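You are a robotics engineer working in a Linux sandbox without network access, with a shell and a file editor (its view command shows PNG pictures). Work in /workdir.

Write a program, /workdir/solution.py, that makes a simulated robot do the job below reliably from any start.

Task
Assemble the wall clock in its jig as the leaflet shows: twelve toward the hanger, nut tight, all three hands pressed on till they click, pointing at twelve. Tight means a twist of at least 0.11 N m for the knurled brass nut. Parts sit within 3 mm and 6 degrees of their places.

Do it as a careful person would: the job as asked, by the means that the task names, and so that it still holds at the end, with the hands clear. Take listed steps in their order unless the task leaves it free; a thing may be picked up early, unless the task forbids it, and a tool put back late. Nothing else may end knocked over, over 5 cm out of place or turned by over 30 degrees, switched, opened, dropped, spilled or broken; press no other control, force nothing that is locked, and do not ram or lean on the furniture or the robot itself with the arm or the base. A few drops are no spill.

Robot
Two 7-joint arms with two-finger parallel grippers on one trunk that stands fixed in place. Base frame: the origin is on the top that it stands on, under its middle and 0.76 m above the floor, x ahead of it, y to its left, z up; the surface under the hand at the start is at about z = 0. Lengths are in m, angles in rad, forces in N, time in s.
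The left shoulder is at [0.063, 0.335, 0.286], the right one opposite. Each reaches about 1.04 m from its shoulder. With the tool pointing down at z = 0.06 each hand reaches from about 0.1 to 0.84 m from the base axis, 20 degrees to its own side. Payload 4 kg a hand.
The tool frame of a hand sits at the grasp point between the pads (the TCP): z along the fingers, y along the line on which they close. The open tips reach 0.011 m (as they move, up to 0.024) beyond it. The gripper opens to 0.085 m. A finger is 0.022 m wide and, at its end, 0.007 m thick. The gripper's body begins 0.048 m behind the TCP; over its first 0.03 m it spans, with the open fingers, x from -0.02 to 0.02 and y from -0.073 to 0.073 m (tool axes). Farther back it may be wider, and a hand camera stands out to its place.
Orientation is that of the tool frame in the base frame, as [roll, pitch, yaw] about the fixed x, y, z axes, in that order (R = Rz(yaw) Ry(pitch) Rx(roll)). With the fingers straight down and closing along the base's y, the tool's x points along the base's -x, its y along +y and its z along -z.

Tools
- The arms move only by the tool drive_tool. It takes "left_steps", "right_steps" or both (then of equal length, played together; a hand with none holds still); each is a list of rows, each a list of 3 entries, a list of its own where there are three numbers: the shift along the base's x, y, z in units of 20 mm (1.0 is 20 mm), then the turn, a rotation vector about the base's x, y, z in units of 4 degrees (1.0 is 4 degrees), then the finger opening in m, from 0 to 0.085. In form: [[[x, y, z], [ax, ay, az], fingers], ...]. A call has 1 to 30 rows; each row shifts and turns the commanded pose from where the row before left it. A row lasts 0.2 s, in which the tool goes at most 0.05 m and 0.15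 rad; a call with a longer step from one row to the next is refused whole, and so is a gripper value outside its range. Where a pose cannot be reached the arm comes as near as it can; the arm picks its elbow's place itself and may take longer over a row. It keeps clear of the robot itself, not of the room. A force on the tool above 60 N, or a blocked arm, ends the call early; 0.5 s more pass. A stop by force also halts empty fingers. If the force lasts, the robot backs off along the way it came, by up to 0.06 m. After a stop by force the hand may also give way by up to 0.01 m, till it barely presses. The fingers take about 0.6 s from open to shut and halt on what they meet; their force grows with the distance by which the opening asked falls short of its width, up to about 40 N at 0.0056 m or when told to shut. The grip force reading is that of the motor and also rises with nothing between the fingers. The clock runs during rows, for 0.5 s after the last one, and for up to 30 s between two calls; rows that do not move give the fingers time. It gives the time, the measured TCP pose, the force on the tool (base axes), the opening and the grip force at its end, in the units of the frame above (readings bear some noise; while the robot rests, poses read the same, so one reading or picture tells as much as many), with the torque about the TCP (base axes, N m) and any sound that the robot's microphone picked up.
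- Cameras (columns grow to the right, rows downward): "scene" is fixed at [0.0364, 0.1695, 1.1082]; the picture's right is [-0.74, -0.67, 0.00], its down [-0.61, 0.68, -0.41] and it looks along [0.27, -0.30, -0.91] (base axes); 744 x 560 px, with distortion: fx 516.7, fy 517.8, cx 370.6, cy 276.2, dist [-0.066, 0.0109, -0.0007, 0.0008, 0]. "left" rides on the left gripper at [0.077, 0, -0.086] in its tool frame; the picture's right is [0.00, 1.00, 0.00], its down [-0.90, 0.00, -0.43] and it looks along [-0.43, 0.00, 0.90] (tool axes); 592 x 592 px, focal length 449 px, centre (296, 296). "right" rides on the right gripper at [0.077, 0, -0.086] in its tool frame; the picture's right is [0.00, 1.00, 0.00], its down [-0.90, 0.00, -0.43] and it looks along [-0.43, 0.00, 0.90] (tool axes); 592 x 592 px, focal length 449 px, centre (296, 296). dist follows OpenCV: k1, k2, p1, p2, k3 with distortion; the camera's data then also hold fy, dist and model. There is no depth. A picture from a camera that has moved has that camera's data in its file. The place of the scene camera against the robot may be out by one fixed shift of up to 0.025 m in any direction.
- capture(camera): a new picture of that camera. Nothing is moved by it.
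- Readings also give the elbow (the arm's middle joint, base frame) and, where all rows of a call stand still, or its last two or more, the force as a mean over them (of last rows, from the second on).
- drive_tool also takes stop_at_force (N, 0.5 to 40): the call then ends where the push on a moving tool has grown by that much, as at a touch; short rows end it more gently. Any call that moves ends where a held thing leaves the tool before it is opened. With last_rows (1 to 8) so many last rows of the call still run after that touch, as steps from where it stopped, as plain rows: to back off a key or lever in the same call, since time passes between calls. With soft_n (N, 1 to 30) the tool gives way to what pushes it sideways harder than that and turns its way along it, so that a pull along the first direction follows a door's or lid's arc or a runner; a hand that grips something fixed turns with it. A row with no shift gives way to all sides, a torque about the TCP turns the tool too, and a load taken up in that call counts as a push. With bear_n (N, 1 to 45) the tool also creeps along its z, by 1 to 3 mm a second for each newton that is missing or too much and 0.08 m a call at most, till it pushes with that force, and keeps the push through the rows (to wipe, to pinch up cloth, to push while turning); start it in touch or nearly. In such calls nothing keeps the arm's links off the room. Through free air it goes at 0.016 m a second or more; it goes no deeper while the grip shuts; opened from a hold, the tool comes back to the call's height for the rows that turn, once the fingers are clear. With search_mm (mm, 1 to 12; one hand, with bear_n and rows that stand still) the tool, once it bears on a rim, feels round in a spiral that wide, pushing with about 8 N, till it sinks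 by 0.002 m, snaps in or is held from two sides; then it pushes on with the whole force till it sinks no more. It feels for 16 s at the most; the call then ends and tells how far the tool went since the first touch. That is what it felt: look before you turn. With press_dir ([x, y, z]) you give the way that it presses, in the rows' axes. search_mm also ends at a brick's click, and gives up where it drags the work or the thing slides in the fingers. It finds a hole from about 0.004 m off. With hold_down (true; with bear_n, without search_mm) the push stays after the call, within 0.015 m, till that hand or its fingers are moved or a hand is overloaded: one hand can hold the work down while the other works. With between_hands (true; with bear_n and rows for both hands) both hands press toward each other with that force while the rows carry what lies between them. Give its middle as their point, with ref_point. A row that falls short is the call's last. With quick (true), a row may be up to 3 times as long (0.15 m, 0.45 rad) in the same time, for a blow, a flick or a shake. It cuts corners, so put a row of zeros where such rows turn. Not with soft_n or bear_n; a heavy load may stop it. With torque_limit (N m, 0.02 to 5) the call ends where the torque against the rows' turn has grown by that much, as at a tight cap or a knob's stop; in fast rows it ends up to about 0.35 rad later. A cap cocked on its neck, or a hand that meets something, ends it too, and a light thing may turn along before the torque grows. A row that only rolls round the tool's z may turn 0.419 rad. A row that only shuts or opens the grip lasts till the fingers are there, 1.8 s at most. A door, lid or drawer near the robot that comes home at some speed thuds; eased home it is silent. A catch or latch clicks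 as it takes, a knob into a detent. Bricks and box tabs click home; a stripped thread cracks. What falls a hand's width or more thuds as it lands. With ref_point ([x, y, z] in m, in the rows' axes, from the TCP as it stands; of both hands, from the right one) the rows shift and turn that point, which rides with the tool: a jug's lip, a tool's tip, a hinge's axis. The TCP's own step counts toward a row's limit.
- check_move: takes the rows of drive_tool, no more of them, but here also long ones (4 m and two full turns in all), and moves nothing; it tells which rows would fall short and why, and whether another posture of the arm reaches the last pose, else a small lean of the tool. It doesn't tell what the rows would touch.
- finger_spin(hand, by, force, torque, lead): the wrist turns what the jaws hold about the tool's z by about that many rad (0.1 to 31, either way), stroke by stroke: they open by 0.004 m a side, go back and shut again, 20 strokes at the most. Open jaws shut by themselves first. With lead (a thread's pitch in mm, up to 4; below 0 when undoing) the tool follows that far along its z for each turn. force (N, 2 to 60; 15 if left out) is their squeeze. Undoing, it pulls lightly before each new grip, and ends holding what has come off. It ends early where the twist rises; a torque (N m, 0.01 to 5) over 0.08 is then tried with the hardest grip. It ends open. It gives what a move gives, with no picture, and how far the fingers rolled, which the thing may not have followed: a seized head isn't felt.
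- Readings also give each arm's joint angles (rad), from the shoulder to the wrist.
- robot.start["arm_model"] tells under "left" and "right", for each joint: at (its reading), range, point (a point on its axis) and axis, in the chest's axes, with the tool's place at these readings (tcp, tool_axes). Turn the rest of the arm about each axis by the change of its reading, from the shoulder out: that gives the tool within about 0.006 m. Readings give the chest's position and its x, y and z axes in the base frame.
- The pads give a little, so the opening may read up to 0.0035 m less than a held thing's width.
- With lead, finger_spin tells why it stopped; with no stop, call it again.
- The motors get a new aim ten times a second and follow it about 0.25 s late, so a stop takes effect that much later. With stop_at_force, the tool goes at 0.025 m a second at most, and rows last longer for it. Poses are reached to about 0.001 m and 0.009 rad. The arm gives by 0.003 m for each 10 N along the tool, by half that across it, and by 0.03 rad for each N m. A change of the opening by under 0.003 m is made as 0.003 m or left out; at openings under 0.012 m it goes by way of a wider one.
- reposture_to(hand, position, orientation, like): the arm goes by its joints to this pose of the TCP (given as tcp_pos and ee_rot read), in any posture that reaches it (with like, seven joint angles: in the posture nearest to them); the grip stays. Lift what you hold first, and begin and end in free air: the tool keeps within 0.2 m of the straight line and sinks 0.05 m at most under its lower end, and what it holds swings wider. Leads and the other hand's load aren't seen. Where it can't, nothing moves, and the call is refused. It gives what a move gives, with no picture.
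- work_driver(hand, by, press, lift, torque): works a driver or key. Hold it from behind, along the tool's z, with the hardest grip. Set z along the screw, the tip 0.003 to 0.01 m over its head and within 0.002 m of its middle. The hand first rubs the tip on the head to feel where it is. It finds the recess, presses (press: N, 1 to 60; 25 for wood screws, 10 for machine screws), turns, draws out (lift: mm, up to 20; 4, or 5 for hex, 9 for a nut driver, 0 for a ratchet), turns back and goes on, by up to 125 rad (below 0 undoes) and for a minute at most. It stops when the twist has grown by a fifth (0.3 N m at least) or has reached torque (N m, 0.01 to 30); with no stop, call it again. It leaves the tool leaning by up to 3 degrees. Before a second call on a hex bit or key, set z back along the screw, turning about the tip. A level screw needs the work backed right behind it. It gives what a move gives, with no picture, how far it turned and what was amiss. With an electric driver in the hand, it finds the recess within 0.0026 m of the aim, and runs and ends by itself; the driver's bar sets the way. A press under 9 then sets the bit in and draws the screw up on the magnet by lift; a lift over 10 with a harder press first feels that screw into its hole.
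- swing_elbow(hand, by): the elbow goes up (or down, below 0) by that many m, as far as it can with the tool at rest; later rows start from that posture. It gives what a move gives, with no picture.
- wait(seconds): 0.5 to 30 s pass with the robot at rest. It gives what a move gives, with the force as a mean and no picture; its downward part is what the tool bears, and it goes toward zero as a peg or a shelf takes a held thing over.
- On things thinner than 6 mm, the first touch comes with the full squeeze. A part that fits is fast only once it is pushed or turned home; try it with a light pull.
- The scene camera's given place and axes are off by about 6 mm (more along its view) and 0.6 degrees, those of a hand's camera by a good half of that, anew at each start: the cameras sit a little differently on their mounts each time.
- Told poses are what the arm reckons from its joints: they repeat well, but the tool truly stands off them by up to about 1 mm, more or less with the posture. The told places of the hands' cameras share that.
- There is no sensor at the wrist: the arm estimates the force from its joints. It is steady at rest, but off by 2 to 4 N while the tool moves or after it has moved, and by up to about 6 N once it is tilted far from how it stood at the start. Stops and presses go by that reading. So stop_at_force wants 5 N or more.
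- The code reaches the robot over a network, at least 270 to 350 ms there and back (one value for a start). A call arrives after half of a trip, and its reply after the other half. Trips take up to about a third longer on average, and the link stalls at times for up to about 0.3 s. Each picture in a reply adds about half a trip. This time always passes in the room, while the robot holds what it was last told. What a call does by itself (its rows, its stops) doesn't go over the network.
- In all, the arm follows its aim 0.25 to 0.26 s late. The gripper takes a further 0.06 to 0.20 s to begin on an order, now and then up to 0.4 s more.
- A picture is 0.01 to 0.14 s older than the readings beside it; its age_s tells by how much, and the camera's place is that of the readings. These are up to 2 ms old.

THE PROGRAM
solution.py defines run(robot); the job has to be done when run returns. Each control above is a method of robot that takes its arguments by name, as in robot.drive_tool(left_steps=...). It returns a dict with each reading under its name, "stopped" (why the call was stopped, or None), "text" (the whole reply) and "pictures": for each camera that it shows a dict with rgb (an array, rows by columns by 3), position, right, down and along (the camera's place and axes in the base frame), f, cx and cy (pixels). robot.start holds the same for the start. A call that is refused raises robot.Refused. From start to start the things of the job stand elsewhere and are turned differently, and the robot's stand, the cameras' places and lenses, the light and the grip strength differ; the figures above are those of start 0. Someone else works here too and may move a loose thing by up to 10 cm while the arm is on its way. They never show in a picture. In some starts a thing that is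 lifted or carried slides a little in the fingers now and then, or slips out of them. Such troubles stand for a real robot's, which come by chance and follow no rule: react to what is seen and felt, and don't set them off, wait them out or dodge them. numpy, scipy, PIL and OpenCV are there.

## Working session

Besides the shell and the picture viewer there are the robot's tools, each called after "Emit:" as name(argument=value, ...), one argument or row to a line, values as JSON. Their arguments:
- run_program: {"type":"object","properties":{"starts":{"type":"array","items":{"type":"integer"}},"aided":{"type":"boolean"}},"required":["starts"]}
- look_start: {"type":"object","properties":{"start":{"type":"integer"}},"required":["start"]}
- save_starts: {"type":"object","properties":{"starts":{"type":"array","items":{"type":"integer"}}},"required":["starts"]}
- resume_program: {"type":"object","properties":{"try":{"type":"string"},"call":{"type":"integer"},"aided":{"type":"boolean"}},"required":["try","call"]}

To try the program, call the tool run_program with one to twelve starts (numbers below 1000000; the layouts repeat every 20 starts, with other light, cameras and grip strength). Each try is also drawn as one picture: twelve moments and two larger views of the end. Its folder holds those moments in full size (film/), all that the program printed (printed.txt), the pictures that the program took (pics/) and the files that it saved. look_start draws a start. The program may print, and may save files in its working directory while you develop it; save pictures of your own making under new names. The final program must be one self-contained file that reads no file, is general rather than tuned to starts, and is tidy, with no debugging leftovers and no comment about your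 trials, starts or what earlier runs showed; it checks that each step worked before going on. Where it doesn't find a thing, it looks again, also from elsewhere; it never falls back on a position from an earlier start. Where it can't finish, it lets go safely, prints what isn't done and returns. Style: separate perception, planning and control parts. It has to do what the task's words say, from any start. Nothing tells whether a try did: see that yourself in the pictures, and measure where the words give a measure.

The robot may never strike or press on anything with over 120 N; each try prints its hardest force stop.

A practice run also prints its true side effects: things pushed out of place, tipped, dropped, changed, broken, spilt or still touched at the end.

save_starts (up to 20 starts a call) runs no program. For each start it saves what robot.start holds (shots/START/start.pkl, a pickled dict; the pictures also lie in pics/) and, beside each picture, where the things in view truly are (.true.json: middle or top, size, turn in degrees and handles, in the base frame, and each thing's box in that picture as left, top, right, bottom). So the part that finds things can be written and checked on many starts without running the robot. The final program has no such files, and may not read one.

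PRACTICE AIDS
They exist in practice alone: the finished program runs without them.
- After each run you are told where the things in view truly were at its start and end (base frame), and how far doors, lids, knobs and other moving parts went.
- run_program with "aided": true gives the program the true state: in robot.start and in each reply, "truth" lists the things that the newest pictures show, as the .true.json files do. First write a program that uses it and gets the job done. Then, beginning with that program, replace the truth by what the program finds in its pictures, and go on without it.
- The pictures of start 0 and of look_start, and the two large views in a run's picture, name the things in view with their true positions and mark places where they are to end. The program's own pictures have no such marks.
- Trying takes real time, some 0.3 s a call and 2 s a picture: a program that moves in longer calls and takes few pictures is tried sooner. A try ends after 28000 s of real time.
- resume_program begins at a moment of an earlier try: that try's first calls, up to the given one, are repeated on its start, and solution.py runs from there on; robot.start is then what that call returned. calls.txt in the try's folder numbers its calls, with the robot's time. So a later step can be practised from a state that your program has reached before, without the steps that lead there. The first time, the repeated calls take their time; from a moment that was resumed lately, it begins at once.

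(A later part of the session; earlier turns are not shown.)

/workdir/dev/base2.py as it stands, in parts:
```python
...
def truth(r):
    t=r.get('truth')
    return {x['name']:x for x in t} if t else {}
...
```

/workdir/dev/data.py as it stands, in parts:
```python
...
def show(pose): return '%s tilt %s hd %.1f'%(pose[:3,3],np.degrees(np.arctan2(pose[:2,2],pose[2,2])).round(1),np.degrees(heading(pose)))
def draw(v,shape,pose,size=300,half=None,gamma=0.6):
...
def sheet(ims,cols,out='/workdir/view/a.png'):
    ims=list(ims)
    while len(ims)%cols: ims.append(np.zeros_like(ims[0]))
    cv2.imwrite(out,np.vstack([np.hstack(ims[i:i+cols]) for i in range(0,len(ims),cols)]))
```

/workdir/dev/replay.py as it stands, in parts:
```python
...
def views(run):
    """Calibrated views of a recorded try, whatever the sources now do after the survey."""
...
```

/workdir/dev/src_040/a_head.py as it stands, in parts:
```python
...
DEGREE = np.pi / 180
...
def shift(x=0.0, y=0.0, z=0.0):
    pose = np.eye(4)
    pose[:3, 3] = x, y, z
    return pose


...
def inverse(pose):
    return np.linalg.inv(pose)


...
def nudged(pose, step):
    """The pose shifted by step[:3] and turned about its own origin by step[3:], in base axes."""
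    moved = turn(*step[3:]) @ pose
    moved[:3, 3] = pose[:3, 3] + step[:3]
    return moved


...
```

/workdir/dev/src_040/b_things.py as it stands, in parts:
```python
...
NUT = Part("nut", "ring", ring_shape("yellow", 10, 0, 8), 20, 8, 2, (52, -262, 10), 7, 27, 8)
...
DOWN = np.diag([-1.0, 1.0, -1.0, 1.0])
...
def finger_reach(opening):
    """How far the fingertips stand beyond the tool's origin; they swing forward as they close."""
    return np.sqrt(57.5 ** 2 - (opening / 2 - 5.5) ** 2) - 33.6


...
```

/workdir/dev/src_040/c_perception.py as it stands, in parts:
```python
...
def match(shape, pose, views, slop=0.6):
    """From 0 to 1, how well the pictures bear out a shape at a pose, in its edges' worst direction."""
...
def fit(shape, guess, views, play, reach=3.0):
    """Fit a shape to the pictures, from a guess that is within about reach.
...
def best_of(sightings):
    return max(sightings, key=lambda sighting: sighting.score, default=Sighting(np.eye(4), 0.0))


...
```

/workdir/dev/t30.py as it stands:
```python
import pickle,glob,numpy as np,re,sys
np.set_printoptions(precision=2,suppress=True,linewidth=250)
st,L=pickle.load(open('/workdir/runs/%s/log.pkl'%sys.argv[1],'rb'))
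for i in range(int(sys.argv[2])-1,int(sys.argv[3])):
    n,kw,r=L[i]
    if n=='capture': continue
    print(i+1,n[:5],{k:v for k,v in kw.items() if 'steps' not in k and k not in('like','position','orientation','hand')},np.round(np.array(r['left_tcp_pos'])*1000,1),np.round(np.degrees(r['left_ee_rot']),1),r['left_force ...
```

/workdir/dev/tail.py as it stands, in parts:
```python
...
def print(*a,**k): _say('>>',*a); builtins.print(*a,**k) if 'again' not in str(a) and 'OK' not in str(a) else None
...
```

```bash
cd /workdir; for s in 811 831; do echo == $s; grep -v "home left" runs/043_start$s/dbg.txt | cut -c1-200 | sed -n 8,52p; done
```

```text
== 811
[126 c67 p22]  held dial [ 0.7 -0.3  2.1] [ 1.2 -0.  -4. ]  TRUE [305. 130.] z94 h7 t1
[148 c77 p24] shaft 305.97 129.11
[148 c77 p24]  dial skew 2.4  TRUE [306. 130.] z60 h2 t0
[148 c77 p24]  confirm dial 2 [306.3 128.8  60.2] t[-0. -0.] h2.4 0.75  TRUE [306. 130.] z60 h2 t0
[168 c89 p28] DROP washer 3/22 from [325.2 -51.3  48.9]  TRUE [323. -59.] z40 h2 t0
[168 c89 p28] >> washer: it left the fingers; trying again
[197 c102 p33]  inspect washer [323.8 -60.7  39.7] t[0. 2.] h-89.9 0.77  TRUE [323. -59.] z40 h2 t0
[197 c102 p33]  grasp washer (array([327.8, -60.7,  65.1]), array([  0.,   0., -13.]), 'cost 4.0 open 36 spare 2.2', array([0., 0., 1.]), False)
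[205 c104 p34]  confirm washer 4 [323.8 -60.7  40.7] t[2. 1.] h-90.0 0.76  TRUE [323. -59.] z40 h2 t0
[210 c107 p34]   feel 5 short 1.0 F [0.9, 0.9, 2.3]
[238 c122 p38] shaft 306.04 129.22
[238 c122 p38]  confirm washer 2 [306.  129.7  65.3] t[-0.  1.] h-90.2 0.47  TRUE [305. 131.] z65 h2 t0
[264 c134 p42]  held nut [1.7 0.6 0.5] [-2.   1.1  0. ]  TRUE [305. 131.] z95 h0 t2
[268 c136 p42]   feel 5 short 10.1 F [1.2, 1.2, 1.0]
[274 c140 p43]   feel 5 short 9.9 F [0.5, 1.0, 2.2]
[280 c144 p44]   feel 5 short 15.0 F [-0.4, 0.3, 1.3]
[285 c148 p45]   feel 5 short 8.4 F [1.7, 0.4, 1.0]
[287 c150 p46]  held nut [-0.2 -0.1  0.5] [-0.1  2.7 -0.1]  TRUE [306. 130.] z97 h0 t0
[291 c152 p46]   feel 5 short 18.3 F [0.3, 0.9, 1.4]
[293 c154 p47]  held nut [-0.   0.   0.4] [-0.5  2.   0. ]  TRUE [307. 131.] z97 h0 t0
[296 c156 p47]   feel 5 short 15.6 F [0.0, 1.0, -0.6]
[298 c158 p48]  held nut [-0.7  0.1  0.2] [-0.3 -4.4  0.3]  TRUE [307. 130.] z97 h0 t8
[302 c160 p48]   feel 5 short 15.5 F [0.3, -0.5, 0.2]
[303 c162 p49]  held nut [-0.5 -0.1  0.1] [ 0.4 -3.4  0.1]  TRUE [308. 130.] z96 h0 t7
[307 c164 p49]   feel 5 short 16.5 F [-0.1, -1.8, -0.2]
[309 c166 p50]  held nut [-0.   0.2  0.2] [-1.5  1.8 -0.1]  TRUE [304. 130.] z98 h0 t2
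[313 c168 p50]   feel 5 short 17.0 F [-0.3, -0.5, 2.9]
[318 c172 p51]   feel 5 short 16.9 F [1.3, 1.7, -0.7]
[323 c176 p52]   feel 5 short 16.4 F [-0.1, 0.2, -0.4]
[329 c180 p53]   feel 5 short 16.4 F [1.7, 0.0, 3.0]
[334 c184 p54]   feel 5 short 16.6 F [1.2, 0.6, 1.2]
[340 c188 p55]   feel 5 short 14.9 F [0.9, 0.3, -0.6]
[341 c190 p56]  held nut [0.4 0.  0.1] [-0.4  6.3 -0.5]  TRUE [302. 130.] z98 h-1 t6
[341 c190 p56]  set down [339.4 258.9  41.8] t[13. -5.] h0.9 [ 0.  0. -0.]
[348 c191 p56] >> nut: the arm fell short; trying again
[349 c193 p57]  set down [344.4 258.9  41.7] t[13. -4.] h1.1 [ 0.  0. -0.]
[353 c195 p57]   feel 5 short 90.2 F [1.6, -1.0, 1.8]
[387 c209 p62]  inspect nut [343.1 260.2  72.3] t[-1. -0.] h-90.1 0.37  TRUE [342. 261.] z73 h0 t0
[394 c211 p63]  confirm nut 4 [343.  260.1  72.4] t[0. 0.] h-90.3 0.52  TRUE [342. 261.] z73 h0 t0
[406 c217 p64] >> nut: the arm fell short; trying again
[407 c219 p65]  held nut [-0.2  1.1  1. ] [-11.9   0.8   0.3]  TRUE [305. 138.] z105 h1 t14
[407 c219 p65]  set down [345.1 259.6  41.5] t[  2. -12.] h-90.8 [ 0.  0. -0.]
[415 c221 p65]   feel 5 short 90.5 F [0.5, 0.4, 4.2]
[446 c234 p70]  inspect nut [347.  245.5  72.8] t[-1.  1.] h-44.3 0.37  TRUE [346. 247.] z73 h0 t0
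[454 c236 p71]  confirm nut 4 [346.9 245.8  72.6] t[ 0. -0.] h-44.2 0.54  TRUE [346. 247.] z73 h0 t0
== 831
[141 c74 p24] shaft 304.24 129.31
[141 c74 p24]  dial skew 2.6  TRUE [305. 130.] z60 h3 t0
[141 c74 p24]  confirm dial 2 [304.1 129.   60.3] t[-0. -0.] h2.7 0.74  TRUE [305. 130.] z60 h3 t0
[154 c80 p26] >> washer: it is no longer where it was; trying again
[183 c93 p31]  inspect washer [356.  -71.1  51.6] t[0. 2.] h-90.3 0.68  TRUE [357. -70.] z52 h0 t0
[191 c95 p32]  confirm washer 4 [355.9 -71.1  52.7] t[2. 1.] h-90.4 0.67  TRUE [357. -70.] z52 h0 t0
[205 c103 p34] DROP washer 12/22 from [318.3  51.   84.3]  TRUE [322.  28.] z40 h-2 t0
[205 c103 p34] >> washer: it left the fingers; trying again
[234 c116 p39]  inspect washer [320.6  27.1  39.7] t[-0.  2.] h-89.8 0.68  TRUE [322.  28.] z40 h-2 t0
[234 c116 p39]  grasp washer (array([319.9,  23.3,  65.1]), array([ 80. , -12.8,   2.3]), 'cost 4.5 open 36 spare 2.2', array([0., 0., 1.]), False)
[244 c118 p40]  confirm washer 4 [320.6  27.2  40.9] t[-0.  2.] h-89.7 0.71  TRUE [322.  28.] z40 h-2 t0
[249 c121 p40]   feel 5 short 1.2 F [1.8, 0.8, 2.5]
[252 c123 p40] >> washer: the fingers missed it; trying again
[264 c130 p42]  grasp washer (array([321.5,  30.4,  65.1]), array([90., 13., -0.]), 'cost 4.6 open 36 spare 2.2', array([0., 0., 1.]), False)
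[275 c135 p43]   feel 5 short 1.2 F [-0.2, 0.7, 3.6]
[279 c139 p44]  held washer [-1.5 -0.3  0.2] [ 0.4 -0.6 -0.1]  TRUE [323.  29.] z42 h-4 t0
[289 c143 p45]   feel 5 short 9.4 F [-0.7, -1.2, -2.0]
[309 c154 p48] shaft 304.60 129.11
[309 c154 p48]  confirm washer 2 [304.5 129.7  65.7] t[-4.  1.] h-179.4 0.40  TRUE [306. 131.] z65 h-94 t0
[334 c166 p52]  held nut [1.5 0.1 0.5] [-0.7  1.1  0. ]  TRUE [306. 130.] z95 h0 t1
[339 c168 p52]   feel 5 short 9.6 F [0.8, -0.3, 1.5]
[340 c170 p53]  held nut [0.4 0.  0.2] [-0.3  2.6  0. ]  TRUE [307. 130.] z96 h0 t1
[345 c172 p53]   feel 5 short 8.6 F [-2.3, -0.5, -3.1]
[347 c174 p54]  held nut [ 0.3 -0.   0.4] [-0.1  3.5 -0. ]  TRUE [307. 130.] z97 h0 t2
[350 c176 p54]   feel 5 short 17.3 F [1.5, 0.2, -0.5]
[352 c178 p55]  held nut [-0.5  0.   0.2] [-0.1 -2.5  0.1]  TRUE [308. 130.] z96 h0 t6
[356 c180 p55]   feel 5 short 14.6 F [0.7, -0.3, -0.7]
[357 c182 p56]  held nut [-0.7  0.  -0. ] [-0.5 -2.3  0.1]  TRUE [306. 130.] z96 h0 t11
[361 c184 p56]   feel 5 short 17.9 F [-0.1, 1.1, 0.5]
[367 c188 p57]   feel 5 short 17.7 F [1.9, -1.4, 0.4]
[372 c192 p58]   feel 5 short 17.6 F [-0.5, 1.2, 1.4]
[378 c196 p59]   feel 5 short 17.3 F [0.0, 0.7, 0.5]
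[383 c200 p60]   feel 5 short 17.7 F [0.7, -1.3, -0.6]
[388 c204 p61]   feel 5 short 16.8 F [0.5, -0.9, -2.3]
[394 c208 p62]   feel 5 short 16.8 F [0.3, -0.1, -2.2]
[399 c212 p63]   feel 5 short 16.8 F [0.2, -0.2, 0.4]
[404 c216 p64]   feel 5 short 16.6 F [-0.6, -0.6, 1.4]
[410 c220 p65]   feel 5 short 16.6 F [-0.6, -0.2, -0.2]
[411 c222 p66]  set down [338.  259.1  41.7] t[13. -5.] h0.8 [ 0.  0. -0.]
[417 c223 p66] >> nut: the arm fell short; trying again
[419 c225 p67]  held nut [-7.5 -0.3 -1.8] [  4.  -19.2  -0.5]  TRUE [342. 257.] z73 h0 t0
[422 c227 p67]   feel 5 short 90.8 F [0.3, 0.6, 0.5]
[456 c241 p72]  inspect nut [338.3 258.1  72.4] t[-1. -2.] h-135.1 0.35  TRUE [339. 259.] z73 h0 t0
[464 c243 p73]  confirm nut 4 [338.1 258.   72.3] t[ 1. -1.] h-135.0 0.51  TRUE [339. 259.] z73 h0 t0
[475 c249 p74] >> nut: the arm fell short; trying again
```

```bash
cd /workdir; grep -v "home left" runs/043_start833/dbg.txt | cut -c1-200 | sed -n '/DROP hour/,$p' | head -60
```

```text
[695 c253 p70] DROP hour hand 9/17 from [294.8 -26.3  80.2]  TRUE [292.5 -66. ] z40 h53 t180
[695 c253 p70] >> hour hand: it left the fingers; trying again
[740 c268 p76]  inspect hour hand [293.6 -66.9  45.8] t[180. 178.] h52.8 0.24  TRUE [292.5 -66. ] z40 h53 t180
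[807 c279 p81]  inspect hour hand [303.2  88.3  63.2] t[ 24. -12.] h4.2 0.14  TRUE [292.5 -66. ] z40 h53 t180
[914 c298 p90]  inspect hour hand [334.9  93.5  49.5] t[22. 54.] h-178.5 0.18  TRUE [292.5 -66. ] z40 h53 t180
[998 c315 p97]  inspect hour hand [ 552.5 -318.6  -11.3] t[140.  93.] h-3.9 0.24  TRUE [292.5 -66. ] z40 h53 t180
[1075 c325 p100]   !! drive_tool None ["left hand out of reach, approached as far as the arm can: row 9 (row 9: the arm would meet the robot's body; short by 0.023 m and 0.0 rad)"] [0.2151, 0.3304, 0.
[1075 c325 p100] >> hour hand: the arm fell short; trying again
[1125 c340 p106]  inspect hour hand [293.7 -67.   45.8] t[179. 179.] h53.2 0.25  TRUE [292.5 -66. ] z40 h53 t180
[1196 c351 p111]  inspect hour hand [302.4  88.1  61.6] t[32. -2.] h20.2 0.14  TRUE [292.5 -66. ] z40 h53 t180
[1276 c364 p117]  inspect hour hand [303.2  88.2  62.2] t[24. -7.] h20.3 0.14  TRUE [292.5 -66. ] z40 h53 t180
[1428 c390 p127]   !! drive_tool None ["left hand out of reach, approached as far as the arm can: row 9 (row 9: the arm would meet the robot's body; short by 0.021 m and 0.0 rad)"] [0.2143, 0.3301, 0.
[1428 c390 p127] >> hour hand: the arm fell short; trying again
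[1466 c403 p132]  inspect hour hand [302.3  88.5  61.6] t[36. -9.] h19.9 0.15  TRUE [292.5 -66. ] z40 h53 t180
[1512 c412 p136]  inspect hour hand [293.7 -66.9  45.8] t[180. 178.] h52.9 0.26  TRUE [292.5 -66. ] z40 h53 t180
[1563 c421 p140]  inspect hour hand [248.6  25.7  65.6] t[ 172. -175.] h-84.7 0.11  TRUE [292.5 -66. ] z40 h53 t180
[1613 c430 p144]  inspect hour hand [301.7  88.2  61.4] t[42. -1.] h20.3 0.15  TRUE [292.5 -66. ] z40 h53 t180
[1644 c434 p145] end cpu 709
```

```bash
cd /workdir; for d in runs/03[5-9]_* runs/040_* runs/043_*; do awk -v d=$d '/confirm washer 2 .* 6[4-7]\.[0-9]\]/{f=1;s="";next} f&&/held nut/{sub(/^\[[^]]*\] */,"");s=s" | "$0} f&&/feel 5/{s=s" S"$7} f&&/confirm nut 2/{print substr(d,6), s; exit}' $d/dbg.txt 2>/dev/null; done | sed 's/held nut//g; s/TRUE//g' | cut -c1-150; python dev/t30.py 043_start811 128 149 | cut -c1-110;  python dev/t30.py 043_start831 164 177 | cut -c1-110; python dev/t30.py 040_start814 108 117 | cut -c1-110
```

```text
035_start700  |  [-0.1 -0.7  0.1] [ 1.3 -0.4  0. ]  S4.6
035_start701  S5.3
035_start704  S4.4
035_start705  S4.6
035_start706  S5.1
035_start707  S4.3
035_start708  S4.5
035_start709  S5.4
035_start710  |  [-1.5 -0.5 -0.3] [ 0.  -0.8 -0. ]  S3.3
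035_start711  S5.0
036_start320 
036_start700  S6.7
036_start701  S5.4
036_start702  S4.1
036_start703  S5.2
036_start705  S4.7
036_start710 
037_start704  S4.3
037_start705  S5.2
037_start706  S4.0
038_start313  S3.1
038_start314  S5.6
038_start323  S87.8 S3.6
038_start700  S5.2
038_start701  S4.3
038_start702  S3.6
038_start703  |  [-1.  -0.3  0. ] [ 0.6 -0.4 -0. ]   [ 323. -180.] z62 h2 t1 S4.1
038_start705  S5.2
038_start709  S4.2
038_start710  |  [-1.  -0.5  0. ] [ 0.4  0.1 -0. ]   [ 403. -174.] z63 h5 t0 S5.2
038_start711  S4.0
039_start509  S4.1
039_start800  S4.6
039_start801  S4.4
039_start803  S5.1
039_start804  S5.2
039_start805  S4.7
039_start806  S5.2
039_start807  S4.4
039_start808 
039_start809  S5.3
039_start810  S5.3
040_start812 
040_start813  S4.8
040_start814  |  [1.6 0.2 0.5] [-1.   1.9  0. ]   [254. 130.] z95 h0 t1 S9.2 S29.2
040_start815  S5.4
040_start816  S4.8
040_start817 
040_start818  S4.8
040_start819  |  [-0.7  0.3  0.1] [ 0.7 -0.2 -0. ]   [ 307. -133.] z62 h0 t1 S4.9
040_start820  S4.1
040_start821  |  [-1.   0.1 -0.1] [-0.3 -0.3  0. ]   [306. 131.] z99 h0 t1 S3.7
040_start822  S5.3
043_start830 
043_start832  |  [-0.8  0.2 -0.1] [ 0.1 -0.7 -0. ]   [ 307. -182.] z62 h0 t0 S4.2
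043_start833  S4.5
043_start834  |  [-1.8 -0.1 -0.3] [ 0.2 -0.3 -0. ]   [ 307. -131.] z63 h0 t0 S3.9
043_start835  S6.7
043_start836  S6.0
043_start837  S5.4
043_start838  S4.5
128 drive {'stop_at_force': 5} [ 355.9 -132.1   75.3] [179.8   0.2 179.9] [1.3, 1.3, 1.4] 33.9 [ 0.86  0.82 -0
129 drive {} [ 355.8 -132.8   75.4] [-180.    -0.1  179.9] [0.4, 0.1, 2.1] 19.5 [ 0.86  0.82 -0.26  1.43  0.23
130 drive {} [ 355.4 -132.9   87.3] [-180.    -0.1  179.9] [0.5, 1.5, -0.6] 19.5 [ 0.85  0.81 -0.26  1.42  0.2
132 drive {} [311.5  90.2 117.4] [179.9   1.  179.9] [1.0, 0.2, -0.5] 19.5 [ 0.54  0.4  -0.29  2.11  0.21  0.6
133 drive {} [304.1 130.4 124. ] [179.8   1.4 179.8] [1.0, 0.2, 0.6] 19.5 [ 0.45  0.32 -0.31  2.2   0.2   0.62
135 drive {} [305.7 131.  122.4] [-178.1    2.5  179.9] [1.5, 2.6, -0.1] 19.5 [ 0.42  0.31 -0.32  2.24  0.18  
136 drive {'stop_at_force': 5} [305.  130.4 103.9] [-178.2    2.5  179.9] [1.2, 1.2, 1.0] 19.5 [ 0.45  0.36 -0
137 drive {} [305.9 130.7 124.6] [-178.1    2.5  179.9] [0.0, 0.4, 0.0] 19.5 [ 0.41  0.3  -0.33  2.23  0.19  0
139 drive {} [305.5 131.  123. ] [-177.7    2.6 -180. ] [-0.2, 0.1, 1.0] 19.5 [ 0.41  0.3  -0.33  2.24  0.18  
140 drive {'stop_at_force': 5} [304.8 131.  103.9] [-177.9    3.  -180. ] [0.5, 1.0, 2.2] 19.5 [ 0.44  0.35 -0
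141 drive {} [305.8 130.4 124.7] [-177.8    3.1  180. ] [0.7, 0.8, 0.1] 19.5 [ 0.41  0.3  -0.33  2.24  0.2   0
143 drive {} [305.3 131.  123.1] [-177.9    3.  -180. ] [0.1, -0.6, 0.7] 19.5 [ 0.41  0.3  -0.33  2.24  0.2   
144 drive {'stop_at_force': 5} [305.5 131.  109.3] [-177.8    3.   180. ] [-0.4, 0.3, 1.3] 19.5 [ 0.43  0.34 -
145 drive {} [306.2 130.5 125. ] [-177.8    3.1  180. ] [0.9, 0.8, 0.6] 19.5 [ 0.4   0.3  -0.34  2.24  0.2   0
147 drive {} [304.5 130.6 123.3] [-177.9    3.   179.9] [1.1, 0.8, -1.7] 19.5 [ 0.41  0.3  -0.34  2.24  0.2   
148 drive {'stop_at_force': 5} [304.  131.2 102.8] [-177.9    3.  -180. ] [1.7, 0.4, 1.0] 19.5 [ 0.43  0.35 -0
149 drive {} [304.4 130.8 125.2] [-178.1    3.   180. ] [1.8, 0.6, -1.0] 19.5 [ 0.4   0.3  -0.35  2.24  0.21  
164 drive {} [312.3  90.2 117.5] [179.8   0.6 179.9] [0.6, -1.2, -0.7] 19.6 [ 0.39  0.43 -0.48  2.1   0.33  0.
165 drive {} [304.9 129.9 124.4] [179.5   1.  179.9] [0.9, 0.8, 0.6] 19.6 [ 0.29  0.36 -0.51  2.19  0.31  0.66
167 drive {} [306.5 129.7 123.7] [-179.6    2.2  179.9] [0.3, 0.5, 0.4] 19.6 [ 0.29  0.35 -0.5   2.21  0.32  0
168 drive {'stop_at_force': 5} [306.  129.9 103.9] [-179.6    2.2  179.9] [0.8, -0.3, 1.5] 19.6 [ 0.33  0.39 -
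169 drive {} [306.2 130.  125. ] [-179.5    2.2  179.9] [1.3, -0.2, -0.6] 19.6 [ 0.28  0.34 -0.51  2.21  0.32 
171 drive {} [305.4 130.2 123.9] [-179.5    4.7  179.9] [0.0, -0.6, 0.3] 19.6 [ 0.33  0.32 -0.48  2.24  0.37  
172 drive {'stop_at_force': 5} [304.2 130.5 103.2] [-179.5    4.5  179.9] [-2.3, -0.5, -3.1] 19.6 [ 0.37  0.37
173 drive {} [305.4 129.7 125.7] [-179.5    4.7  179.9] [-0.7, 0.3, -2.0] 19.6 [ 0.32  0.32 -0.5   2.24  0.37 
175 drive {} [305.1 130.1 123.8] [-179.3    8.1  180. ] [-0.5, -1.0, -1.5] 19.6 [ 0.4   0.29 -0.45  2.29  0.45
176 drive {'stop_at_force': 5} [305.  130.5 112.2] [-179.3    8.   180. ] [1.5, 0.2, -0.5] 19.6 [ 0.42  0.33 -
177 drive {} [304.6 130.5 125. ] [-179.3    8.1  180. ] [0.2, -0.6, -1.8] 19.6 [ 0.39  0.29 -0.46  2.29  0.45 
108 drive {} [260.8  90.  117.3] [179.5   0.2 179.8] [-0.7, -1.0, -2.5] 19.7 [ 1.06  0.33  0.23  2.21 -0.11  0
109 drive {} [253.4 129.3 123.4] [179.5   0.2 179.8] [0.6, -0.8, -2.2] 19.7 [ 1.01  0.25  0.24  2.3  -0.09  0.
111 drive {} [254.  129.7 122.3] [-179.5    2.1  179.8] [0.9, -1.1, -2.2] 19.7 [ 1.02  0.23  0.24  2.34 -0.07 
112 drive {'stop_at_force': 5} [254.4 130.  102.7] [-179.5    2.1  179.8] [-0.2, -0.5, -1.7] 19.7 [ 0.99  0.29
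113 drive {} [254.  129.5 123.6] [-179.5    2.1  179.8] [-0.2, -1.1, -2.8] 19.7 [ 1.01  0.23  0.23  2.33 -0.06
115 drive {} [253.8 129.7 123.2] [-179.3    3.2  179.8] [0.5, -0.9, -1.7] 0.0 [ 1.03  0.22  0.23  2.35 -0.04  
116 drive {'stop_at_force': 5} [253.8 129.8 123. ] [-179.3    3.2  179.8] [0.3, -1.0, -1.8] 0.0 [ 1.03  0.22  
117 drive {} [253.8 129.8 122.9] [-179.3    3.2  179.8] [0.4, -0.9, -1.8] 5.9 [ 1.03  0.22  0.23  2.35 -0.04  
```

```bash
cd /workdir; cat dev/replay.py; sed -n 1,200p src/c_perception.py
```

```text
from data import *
class End(Exception): pass
class Fake:
    class Refused(Exception): pass
    def __init__(s,run,upto=None):
        s.start,s.log=pickle.load(open(glob.glob('/workdir/runs/%s/log.pkl'%run)[0],'rb')); s.i=0; s.upto=upto or len(s.log); s.truth={}
    def __getattr__(s,n):
        def f(**kw):
            if s.i>=s.upto or s.log[s.i][0]!=n: raise End('%d %s'%(s.i,n))
            r=dict(s.log[s.i][2]); s.i+=1
            r['pictures']={k:dict(v,rgb=cv2.imdecode(v['rgb'],1)) for k,v in r['pictures'].items()}
            for t in r.get('truth') or []: s.truth[t['name']]=t
            return r
        return f
def replay(run,upto=None,check=False):
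    """Re-run the current sources on a recorded try. Returns assembler, views."""
    R=Fake(run,upto); A=S.Assembler(R); V=[]
    old=A.arm.photograph
    def ph(c,d):
        v=old(c,d); v.name='p%d c%d'%(len(V)+1,R.i); v.truth=dict(R.truth); V.append(v); return v
    A.arm.photograph=ph
    try: A.assemble()
    except (End,S.Trouble,S.Setback) as e: print('replay ended:',repr(e))
    return A,V
def views(run):
    """Calibrated views of a recorded try, whatever the sources now do after the survey."""
    R=Fake(run); A=S.Assembler(R)
    A.arm.ease=lambda: (A.arm.go_home() if any(x[0]=='reposture_to' for x in R.log[R.i:R.i+2]) else None)
    try: A.helper.stow(); A.arm.go_home(); A.eyes.survey()
    except Exception as e: print('survey',repr(e))
    V=[None]; w=85
    for i,(n,kw,r) in enumerate(R.log):
        w=r.get('left_width',w/1000)*1000
        if n=='capture':
            p=r['pictures']['left']; told=shift(*1000*np.array(p['position'])); told[:3,:3]=Rotation.from_matrix(np.c_[p['right'],p['down'],p['along']]).as_matrix()
            V.append((p,shift(z=A.arm.datum)@told@inverse(CAMERA_MOUNT),w,r.get('truth')))
    def get(k):
        p,T,w,t=V[k]; v=View(dict(p,rgb=cv2.imdecode(p['rgb'],1)),T,w,A.eyes.camera); v.name='p%d'%k; v.truth={x['name']:x for x in t or []}; return v
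    return A,get
# ======================================================================================
# Perception: finding shapes in the hand camera's pictures
# ======================================================================================

OPPONENT_COLOURS = np.array([[0.33, 0.8, 0.3], [0.33, -0.8, 0.3], [0.33, 0, -0.6]], np.float32)
# Colours as (log red/green, log green/blue) against the dial's face: middle and spread.
COLOURS = {"grey": ((-0.05, -0.1), (0.12, 0.16)), "ivory": ((0, 0), (0.12, 0.25)),
           "yellow": ((0.25, 0.95), (0.16, 0.35)), "red": ((1.0, 0), (0.35, 0.25))}


def edge_field(rgb, blur):
    """Per pixel a complex number: twice the direction across the edge, of size 1 on its crest."""
    channels = cv2.GaussianBlur(rgb @ OPPONENT_COLOURS, (0, 0), blur)
    slope = cv2.Sobel(channels, -1, 1, 0) + 1j * cv2.Sobel(channels, -1, 0, 1)
    power = (np.abs(slope) ** 2).sum(2).astype(np.float32)
    grain = 6 * np.median(power[power > 0]) + 30
    return ((slope ** 2).sum(2) / (cv2.dilate(power, np.ones((5, 5))) + grain)).astype(np.complex64)


def hue(rgb):
    return -np.diff(np.log(rgb + 6.0), axis=-1)


def sample(image, pixels):
    """The image's values at an array of (column, row) places."""
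    if np.iscomplexobj(image):
        pair = sample(image[..., None].view(np.float32), pixels)
        return pair[..., 0] + 1j * pair[..., 1]
    grid = pixels.astype(np.float32).reshape(len(pixels), -1, 2)
    values = cv2.remap(image, grid, None, cv2.INTER_LINEAR, borderMode=cv2.BORDER_REPLICATE)
    return values.reshape(pixels.shape[:-1] + image.shape[2:])


class Camera:
    """What is learnt about the hand camera: its seat on the tool and its colour cast."""

    def __init__(self):
        self.mount = CAMERA_MOUNT
        self.cast = np.array([0.02, 0.06])

    def likeness(self, rgb, colour):
        """From 0 to 1, how like a colour the pixels are; where they glare, that can't be told."""
        middle, spread = COLOURS[colour]
        likeness = np.exp(-0.5 * (((hue(rgb) - self.cast - middle) / spread) ** 2).sum(-1))
        return np.maximum(likeness, 0.4 * (rgb.max(-1) > 245))


class View:
    """A picture, with the tool's pose, the fingers' opening and the dial's pose when it was taken."""

    def __init__(self, picture, tool, opening, camera, dial=None):
        self.rgb = picture["rgb"].astype(np.float32)
        self.focal = picture["f"]
        self.centre = np.array([picture["cx"], picture["cy"]]) - 0.5
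        self.tool, self.opening, self.camera, self.dial = tool, opening, camera, dial
        self.edges = edge_field(self.rgb, 0.9)

    @property
    def pose(self):
        return self.tool @ self.camera.mount

    def project(self, points):
        local = apply(inverse(self.pose), points)
        return self.centre + self.focal * local[..., :2] / np.maximum(local[..., 2:], 1.0)

    def rays(self, pixels):
        return at_height((pixels - self.centre) / self.focal, 1) @ self.pose[:3, :3].T

    def shows(self, points):
        """Which points lie in the picture and are not behind a finger."""
        pixels = self.project(points)
        shown = ((pixels > 3) & (pixels < np.array(self.rgb.shape[1::-1]) - 4)).all(-1)
        eye = self.camera.mount[:3, 3]
        sight = apply(inverse(self.tool), points) - eye
        for x, lowest, thick in [(19, 38, 1), (11, -1, 0), (7, 1, 1), (0, -1, 1), (-11, -1, 0)]:
            share = (x - eye[0]) / np.minimum(sight[..., 0], -1e-6)
            out = np.abs(eye[1] + share * sight[..., 1]) - self.opening / 2
            depth = eye[2] + share * sight[..., 2]
            rise = finger_reach(self.opening) - depth
            back = np.where(rise > 38, 60, 15 if thick else 8)
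            shown &= ~((share < 1) & (rise > lowest) & ((out > -1) & (out < back) | (depth < -47.5)))
        return shown

    def sees(self, points):
        """Which points are shown and not hidden under the dial either."""
        seen = self.shows(points)
        if self.dial is not None:
            eye, points = apply(inverse(self.dial), self.pose[:3, 3]), apply(inverse(self.dial), points)
            for z in (0, 13):
                crossings = eye[:2] + (points - eye)[:, :2] * (z - eye[2]) / np.minimum(points[:, 2:] - eye[2], -1)
                seen &= (np.hypot(*crossings.T) > 75.5) | (points[:, 2] > -5)
        return seen

    def flatten(self, plane, half, cell):
        """The picture laid onto a square of a plane, and which of it is shown."""
        steps = np.arange(-half, half + cell / 2, cell)
        points = apply(plane, np.stack([*np.meshgrid(steps, steps), np.zeros((len(steps),) * 2)], -1))
        shrink = cell * self.focal / np.linalg.norm(plane[:3, 3] - self.pose[:3, 3])
        smooth = cv2.GaussianBlur(self.rgb, (0, 0), 0.4 * shrink) if shrink > 1.3 else self.rgb
        return sample(smooth, self.project(points)), self.shows(points)

    def trace(self, shape, pose):
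        """A shape's visible edges: their points, pixels, normals in the picture and weights."""
        points, runs, clearness = shape.contour(apply(inverse(pose), self.pose[:3, 3]))
        ends = self.project(apply(pose, points + runs))
        points = apply(pose, points)
        pixels = self.project(points)
        weights = clearness * np.linalg.norm(ends - pixels, axis=1)
        shown = self.sees(points)
        normals = unit(ends - pixels)[:, ::-1] * (1, -1)
        seen_share = weights[shown].sum() / weights.sum()
        return points[shown], pixels[shown], normals[shown], weights[shown], seen_share

    def edge_strength(self, pixels, normals, offsets):
        """How well the picture's edges agree with the given ones, at offsets along their normals."""
        field = sample(self.edges, pixels[:, None] + offsets[:, None] * normals[:, None])
        agreement = field * (normals[:, :1] - 1j * normals[:, 1:]) ** 2
        return np.maximum(agreement.real - 0.7 * np.abs(agreement.imag), 0)


@dataclass
class Sighting:
    pose: np.ndarray
    score: float


def edge_equations(shape, pose, view, window):
    """Normal equations for the step that brings a shape's edges onto the nearest ones seen."""
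    points, pixels, normals, weights, _ = view.trace(shape, pose)
    if len(points) < 8:
        return np.zeros((6, 6)), np.zeros(6)
    offsets = np.arange(-np.ceil(2 * window) - 1, np.ceil(2 * window) + 2)
    strength = view.edge_strength(pixels, normals, offsets)
    before, at, after = strength[:, :-2], strength[:, 1:-1], strength[:, 2:]
    crests = offsets[1:-1] + 0.5 * (after - before) / np.maximum(2 * at - before - after, 1e-3)
    pull = ((at >= before) & (at > after)) * at * np.exp(-0.5 * (crests / window) ** 2)
    best = np.arange(len(points)), pull.argmax(1)
    local = apply(inverse(view.pose), points)
    slopes = np.c_[normals, -(normals * local[:, :2]).sum(1) / local[:, 2]] * view.focal / local[:, 2:]
    slopes = slopes @ view.pose[:3, :3].T
    jacobian = np.c_[slopes, np.cross(points - pose[:3, 3], slopes)]
    weighted = jacobian.T * (pull[best] * weights / (6 * window ** 2))
    return weighted @ jacobian, weighted @ crests[best]


def match(shape, pose, views, slop=0.6):
    """From 0 to 1, how well the pictures bear out a shape at a pose, in its edges' worst direction."""
    found = expected = 0.0
    colours, shares = [], []
    for view in views:
        points, pixels, normals, weights, share = view.trace(shape, pose)
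        if share < 0.2:
            continue
        shares.append(share)
        support = view.edge_strength(pixels, normals, np.linspace(-slop, slop, 5)).max(1)
        facing = weights[:, None] * (normals @ circle(1, 0, np.pi)[::4].T) ** 2
        found += weights.sum() * (support @ facing / (facing.sum(0) + 0.01 * weights.sum())).min()
        expected += weights.sum()
        core = apply(pose, shape.core)
        core = core[view.sees(core)]
        if len(core):
            colours.append(view.camera.likeness(sample(view.rgb, view.project(core)), shape.colour).mean())
    if not shares:
        return 0.0
    colour = min(1.0, 0.3 + 1.6 * np.mean(colours)) if colours else 1.0
    return found / expected * colour * min(1.0, max(shares) / 0.5)


def fit(shape, guess, views, play, reach=3.0):
    """Fit a shape to the pictures, from a guess that is within about reach.

    play: the guess's standard errors in (x, y, z, tilt, heading), as mm and degrees.
    """
    stiffness = np.diag(1 / np.r_[play[:3], np.array(play)[[3, 3, 4]] * DEGREE] ** 2)
    pose = guess
    scales = [v.focal / np.linalg.norm(guess[:3, 3] - v.pose[:3, 3]) for v in views]
    for share in [1, 1, 0.7, 0.5, 0.35, 0.25, 0.15, 0.1, 0, 0]:
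        matrix, vector = stiffness, stiffness @ step_between(pose, guess)
        for view, scale in zip(views, scales):
            more = edge_equations(shape, pose, view, max(1.0, 0.7 * reach * share * scale))
            matrix, vector = matrix + more[0], vector + more[1]
        pose = nudged(pose, np.linalg.solve(matrix, vector))
    return Sighting(pose, match(shape, pose, views))


def scan(shape, view, centre, radius, attitudes, cell=0.8, count=4):
    """Slide a shape in each attitude over a picture, round a point; gives the likeliest poses."""
    extent = np.linalg.norm(shape.edges[:, :3], axis=1).max() + 6
    margin = int(np.ceil(extent / cell))
    half = (int(radius / cell) + margin) * cell
    rgb, shown = view.flatten(shift(*centre), half, cell)
    edges = cv2.GaussianBlur(edge_field(rgb, 0.8)[..., None].view(np.float32), (0, 0), 1.0)
    field = np.dstack([edges, view.camera.likeness(rgb, shape.colour)]).astype(np.float32) * shown[..., None]
    eye = view.pose[:3, 3] - centre

    def cells(points):
        return (eye[:2] + (points - eye)[:, :2] * eye[2] / (eye[2] - points[:, 2:])) / cell

    hits = []
    for attitude in attitudes:
```

```bash
cd /workdir/dev; cat data.py | head -60; sed -n 200,367p ../src/c_perception.py
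```

```text
import sys,pickle,glob,numpy as np,cv2,types
sys.path.insert(0,'/workdir/dev')
def build(parts=None):
    return ''.join(open(f).read() for f in sorted(glob.glob('/workdir/src/*.py')))
S=types.ModuleType('S'); sys.modules['S']=S; exec(compile(build(),'sol','exec'),S.__dict__)
globals().update({k:v for k,v in S.__dict__.items() if not k.startswith('__')})
np.set_printoptions(precision=2,suppress=True,linewidth=250)
import cal_test
np.set_printoptions(precision=1,suppress=True,linewidth=250)
TN={'gasket':'rubber gasket','dial':'berry clock dial','washer':'steel washer','nut':'knurled brass nut','hour hand':'hour hand','minute hand':'minute hand','second hand':'second hand'}
HUB={'hour hand':17.5,'minute hand':28,'second hand':28.5}
def truth_pose(truth,part):
    t=truth.get(TN[part.name])
    if t is None: return None
    a=np.radians(t['yaw']+90); c=np.array(t['centre'][:2])*1000-HUB.get(part.name,0)*np.array([np.cos(a),np.sin(a)])
    return shift(*c,t['foot_top_z'][0]*1000)@turn(z=a)
class Old:
    def __init__(s,run):
        s.L,b=cal_test.load('/workdir/runs/'+run); x=cal_test.calib(s.L,'camb',verbose=False); x[:3]*=1000
        s.cam=Camera(); s.cam.mount=CAMERA_MOUNT@shift(*x[:3])@turn(*x[3:]); s.c={}; s.x=x
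        s.B=np.array(s.L[0]['truth']['clock movement']['centre'][:2])*1000-[13,0]
    def rec(s,n): return s.L[n] if isinstance(n,int) else next(d for d in s.L if d['name'][3:]==n)
    def __getitem__(s,n):
        d=s.rec(n)
        if d['name'] not in s.c:
            C=d['camb'].copy(); C[:3,3]*=1000
            v=View(dict(d['pic'],rgb=cv2.imread(d['file'])[:,:,::-1]),C@inverse(CAMERA_MOUNT),d['w']*1000,s.cam); v.truth=d['truth']; v.name=d['name']; s.c[d['name']]=v
        return s.c[d['name']]
def show(pose): return '%s tilt %s hd %.1f'%(pose[:3,3],np.degrees(np.arctan2(pose[:2,2],pose[2,2])).round(1),np.degrees(heading(pose)))
def draw(v,shape,pose,size=300,half=None,gamma=0.6):
    pts,px,n,w,_=v.trace(shape,pose)
    if len(px)==0: return np.zeros((size,size,3),np.uint8)
    c=(px.min(0)+px.max(0))/2; half=half or (px.max(0)-px.min(0)).max()/2+10; k=size/2/half
    im=cv2.warpAffine((255*(v.rgb[:,:,::-1]/255)**gamma).astype(np.uint8),np.array([[-k,0,size/2+k*c[0]],[0,-k,size/2+k*c[1]]]),(size,size),flags=cv2.INTER_CUBIC)
    st=v.edge_strength(px,n,np.array([-.6,0,.6])).max(1)
    for p,s in zip(px,st): cv2.circle(im,tuple(np.rint((size/2-k*(p-c))*16).astype(int)),14,(0,255,0) if s>0.35 else (255,0,255),-1,cv2.LINE_AA,4)
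    cv2.putText(im,getattr(v,'name',''),(2,12),0,0.4,(0,255,255),1)
    return im
def sheet(ims,cols,out='/workdir/view/a.png'):
    ims=list(ims)
    while len(ims)%cols: ims.append(np.zeros_like(ims[0]))
    cv2.imwrite(out,np.vstack([np.hstack(ims[i:i+cols]) for i in range(0,len(ims),cols)]))
    for attitude in attitudes:
        points, runs, clearness = shape.contour(apply(inverse(attitude), eye))
        places = cells(apply(attitude, points))
        runs = (cells(apply(attitude, points + runs)) - places) @ (1j, 1)
        strokes = clearness * runs ** 2 / (np.abs(runs) + 1e-9)
        strokes = np.conj(strokes) / np.abs(strokes).sum()
        core = cells(apply(attitude, shape.core))
        spots = np.rint(np.r_[places, core]).astype(int)
        corner = spots.min(0)
        template = np.zeros((*(spots.max(0) - corner + 1)[::-1], 3), np.float32)
        values = np.r_[np.c_[strokes.real, strokes.imag, np.zeros(len(strokes))],
                       np.tile([0, 0, 0.3 / len(core)], (len(core), 1))]
        np.add.at(template, tuple((spots - corner).T[::-1]), values)
        first = np.maximum(corner + margin, 0)
        last = first + 2 * int(radius / cell) + template.shape[1::-1]
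        scores = cv2.matchTemplate(field[first[1]:last[1], first[0]:last[0]], template, cv2.TM_CCORR)
        for _ in range(2):
            _, score, _, spot = cv2.minMaxLoc(scores)
            place = (first + spot - corner) * cell - half
            hits.append((score, shift(*(centre + np.r_[place, 0])) @ attitude))
            cv2.circle(scores, spot, int(6 / cell), -1, -1)
    hits.sort(key=lambda hit: -hit[0])
    return [pose for _, pose in hits[:count]]


def headings(count):
    return [turn(z=2 * np.pi * k / count) for k in range(count)]


def attitudes(part, thorough):
    """The ways in which a part may lie, in groups that are searched for one by one."""
    def leaning(angles, ways):
        return [way @ turn(y=angle * DEGREE) for angle in angles for way in ways]

    if part.kind == "dial":
        return [[np.eye(4)], leaning((12, 24, 36), headings(12))]
    if part.kind == "ring":
        return [[np.eye(4)], leaning((25, 50), headings(8)), leaning([90], headings(24)[:12])]
    rolls = (0, 90, -90, 180, 45, -45) if thorough else (0, 90, -90)
    pitches = (3, -28, 28) if thorough else (3,)
    return [[lean @ turn(x=roll * DEGREE) for lean in leaning(pitches, headings(48))] for roll in rolls]


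def best_of(sightings):
    return max(sightings, key=lambda sighting: sighting.score, default=Sighting(np.eye(4), 0.0))


def turned_to_match(shape, pose, views):
    """The pose turned about its own axis to where the shape matches best."""
    return max((pose @ way for way in headings(180)), key=lambda p: match(shape, p, views, 1.5))


def polish(shape, sighting, views, size):
    """Fit again from all round a sighting, as long as that finds a better match."""
    steps = np.diag([size, size, size, 8 * DEGREE, 8 * DEGREE, 4 * DEGREE])
    for _ in range(4):
        rival = best_of([fit(shape, nudged(sighting.pose, step), views, (5, 5, 5, 15, 10), size)
                         for step in (*steps, *-steps)])
        if rival.score < sighting.score + 0.02:
            break
        sighting = rival
    return sighting


def right_way_up(part, pose, views):
    """Fit a hand both ways up, as its outline is much the same; the countersink tells which is true."""
    pitches = [turn(y=pitch * DEGREE) for pitch in (-6, 0, 6)]
    fits = [best_of([fit(part.shape, guess @ pitch, views, (3, 3, 3, 8, 5), 2) for pitch in pitches])
            for guess in (pose, part.turned_over(pose))]
    overturned, upright = sorted(fits, key=lambda sighting: sighting.pose[2, 2])
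    return overturned if match(part.shape.underside, overturned.pose, views) > 0.18 else upright


def recognise(part, views, centre, radius, thorough):
    """Search round a point for a part lying in any way; more views than one give its depth."""
    cell = 1.5 if part.kind == "dial" else 0.8
    sightings = []
    for view, group in itertools.product(views, attitudes(part, thorough)):
        for pose in scan(part.shape, view, centre, radius, group, cell, 2):
            if len(views) > 1:
                ray = pose[:3, 3] - view.pose[:3, 3]
                deeper = [shift(*(ray * z / ray[2])) @ pose for z in np.arange(-24, 25, 1.5) * cell]
                pose = max(deeper, key=lambda p: match(part.shape, p, views, 3.0))
            sightings.append(fit(part.shape, pose, views, (5, 5, 5, 15, 10), 3 * cell))
    best = polish(part.shape, best_of(sightings), views, 3 * cell) if thorough else best_of(sightings)
    if part.kind == "ring" and best.pose[2, 2] < 0:
        best.pose = part.turned_over(best.pose)
    if part.kind == "hand" and thorough and abs(best.pose[2, 2]) > 0.6:
        best = right_way_up(part, best.pose, views)
    return best_of([best, fit(part.shape, best.pose, views, (5, 5, 5, 15, 10), 1.5)])


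def locate_movement(view, centre):
    shape = movement_shape(body=True)
    guesses = scan(shape, view, centre, 150, headings(48), 1.0, 6)
    return best_of([fit(shape, guess, [view], (5, 5, 3, 0.1, 10)) for guess in guesses])


def follow_marks(views, face, levels):
    """Where the same marks of the dial's face lie in each picture, and which of them were found."""
    half, cell = 80, 0.4
    flats = []
    for view in views:
        rgb, shown = view.flatten(face, half, cell)
        grey = rgb.mean(2)
        even = cv2.GaussianBlur(grey, (0, 0), 1.0) / (cv2.GaussianBlur(grey, (0, 0), 14) + 10)
        flats.append((np.clip(150 * even, 0, 255).astype(np.uint8), cv2.erode(np.uint8(shown), np.ones((21, 21)))))
    radius = np.hypot(*(np.indices(flats[0][0].shape) * cell - half))
    mask = np.uint8((radius > 12) & (radius < 60)) * flats[0][1]
    marks = cv2.goodFeaturesToTrack(flats[0][0], 80, 0.05, 12, mask=mask, blockSize=9)
    if marks is None:
        return None, np.zeros((len(views), 0), bool)
    pixels, found = [], []
    for view, (flat, shown) in zip(views, flats):
        places, status, error = cv2.calcOpticalFlowPyrLK(flats[0][0], flat, marks, None, maxLevel=levels)
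        pixels.append(view.project(apply(face, at_height(places[:, 0] * cell - half, 0))))
        found.append((status[:, 0] > 0) & (error[:, 0] < 12) & (sample(shown, places[:, 0]) > 0))
    return pixels, np.array(found)


def calibrate(camera, views, face):
    """Correct the camera's seat till all views agree on a level face, whose height is found too.

    Returns that face and the disagreement that is left, in mm.
    """
    def seat(x):
        return nudged(CAMERA_MOUNT, np.r_[x[:2], 0, x[3:] / 200])

    def disagreement(x):
        camera.mount = seat(x)
        rays = np.array([view.rays(p) for view, p in zip(views, pixels)])
        eyes = np.array([view.pose[:3, 3] for view in views])[:, None]
        places = (eyes + rays * (x[2] - eyes[..., 2:]) / rays[..., 2:])[..., :2]
        middle = (places * found[..., None]).sum(0) / np.maximum(found.sum(0), 1)[:, None]
        return (places - middle)[found].ravel()

    x = np.array([0, 0, face[2, 3], 0, 0, 0], float)
    for levels in (4, 2, 1):
        camera.mount = seat(x)
        pixels, found = follow_marks(views, face, levels)
        if found.sum(1).min() < 8:
            return face, np.inf
        x = least_squares(disagreement, x, loss="soft_l1", f_scale=0.2).x
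        face = shift(*face[:2, 3], x[2])
    return face, np.median(np.abs(disagreement(x)))


def printed_dial(view, pose):
    """The dial's shape together with the edges of its print, as a view shows them."""
    half, cell = 68, 0.4
    rgb, shown = view.flatten(pose @ shift(z=5), half, cell)
    field = edge_field(rgb, 1.2)
    crests = cv2.Canny(np.uint8(cv2.GaussianBlur(rgb, (0, 0), 1.2)), 40, 90, L2gradient=True) > 0
    rows, columns = np.nonzero(crests & shown & (np.abs(field) > 0.7))
    places, across = np.c_[columns, rows] * cell - half, np.angle(field[rows, columns]) / 2
    keep = (np.hypot(*places.T) > 14) & (np.hypot(*places.T) < 66)
    shape = dial_shape()
    for place, angle in list(zip(places[keep], across[keep]))[::max(1, keep.sum() // 700)]:
        run = 0.7 * np.array([-np.sin(angle), np.cos(angle)])
        shape.edge(np.array([place - run, place + run]), 5)
    return shape


def colour_cast(view, dial):
    """The hue that the dial's ivory face takes in this camera."""
    return np.median(hue(sample(view.rgb, view.project(apply(dial, DIAL.shape.core)))), axis=0)
```

```bash
cd /workdir/dev; cat > t33.py <<'E'
from replay import *
ims=[]
for run,k in [('043_start811',42),('043_start831',52),('040_start814',36)]:
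    A,get=views(run)
    held0=inverse(DOWN@shift(z=-finger_reach(20)))@shift(z=-2)
    for kk in (k-1,k):
        v=get(kk); sh=NUT.shape
        found=fit(sh,v.tool@held0,[v],(1.0,1.0,0.4,2.5,4),1.5)
        slides=[nudged(held0,np.r_[x,0,0,0,p*DEGREE,0]) for x in (-7,-3.5,0,3.5,7) for p in (-16,0,16)]
        slid=best_of([fit(sh,v.tool@s,[v],(3,1.0,1.5,8,4)) for s in slides])
        print(run,kk,'nominal %.2f'%match(sh,v.tool@held0,[v]),'found',show(inverse(v.tool)@found.pose),'%.2f'%found.score,'slid',show(inverse(v.tool)@slid.pose),'%.2f'%slid.score, v.truth['knurled brass nut']['centre'],v.tool[:3,3])
        held0=inverse(v.tool)@found.pose
        ims+=[draw(v,sh,found.pose,330,60)]
sheet([ims[i] for i in (0,2,4,1,3,5)],3)
E
python t33.py
```

```text
043_start811 41 nominal 0.62 found [-0.2 -0.  26. ] tilt [-179.2  179.9] hd 180.0 0.61 slid [-0.5 -0.  26.4] tilt [-179.6  179.7] hd 180.0 0.61 [0.356, -0.133, 0.066] [ 356.6 -134.2   86.9]
043_start811 42 nominal 0.06 found [ 1.6  0.5 26.5] tilt [-177.8 -178.5] hd 179.9 0.40 slid [ 0.2  0.1 28.5] tilt [-177.6  180. ] hd 180.0 0.48 [0.305, 0.131, 0.099] [305.1 129.4 123.6]
043_start831 51 nominal 0.55 found [-0.1 -0.2 25.9] tilt [-179.1  179.7] hd -180.0 0.56 slid [-0.7 -0.2 26.7] tilt [179.8 179.5] hd 180.0 0.55 [0.357, -0.133, 0.065] [ 355.4 -133.6   87. ]
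043_start831 52 nominal 0.03 found [ 1.5 -0.1 26.4] tilt [-177.9 -179.6] hd -180.0 0.43 slid [ 0.1 -0.1 28.3] tilt [-178.8 -179.3] hd -180.0 0.46 [0.306, 0.13, 0.1] [304.3 129.  123.8]
040_start814 35 nominal 0.54 found [-0.1 -0.2 25.8] tilt [-179.7  179.6] hd 180.0 0.56 slid [-0.2 -0.3 26. ] tilt [-179.9  179.2] hd 180.0 0.56 [0.307, -0.132, 0.066] [ 305.7 -133.7   87.1]
040_start814 36 nominal 0.01 found [ 1.5 -0.1 26.3] tilt [-177.9 -179.6] hd 179.9 0.43 slid [ 0.1 -0.2 28.4] tilt [-179.5 -179.5] hd -179.9 0.47 [0.254, 0.13, 0.1] [253.3 128.1 123.3]
```

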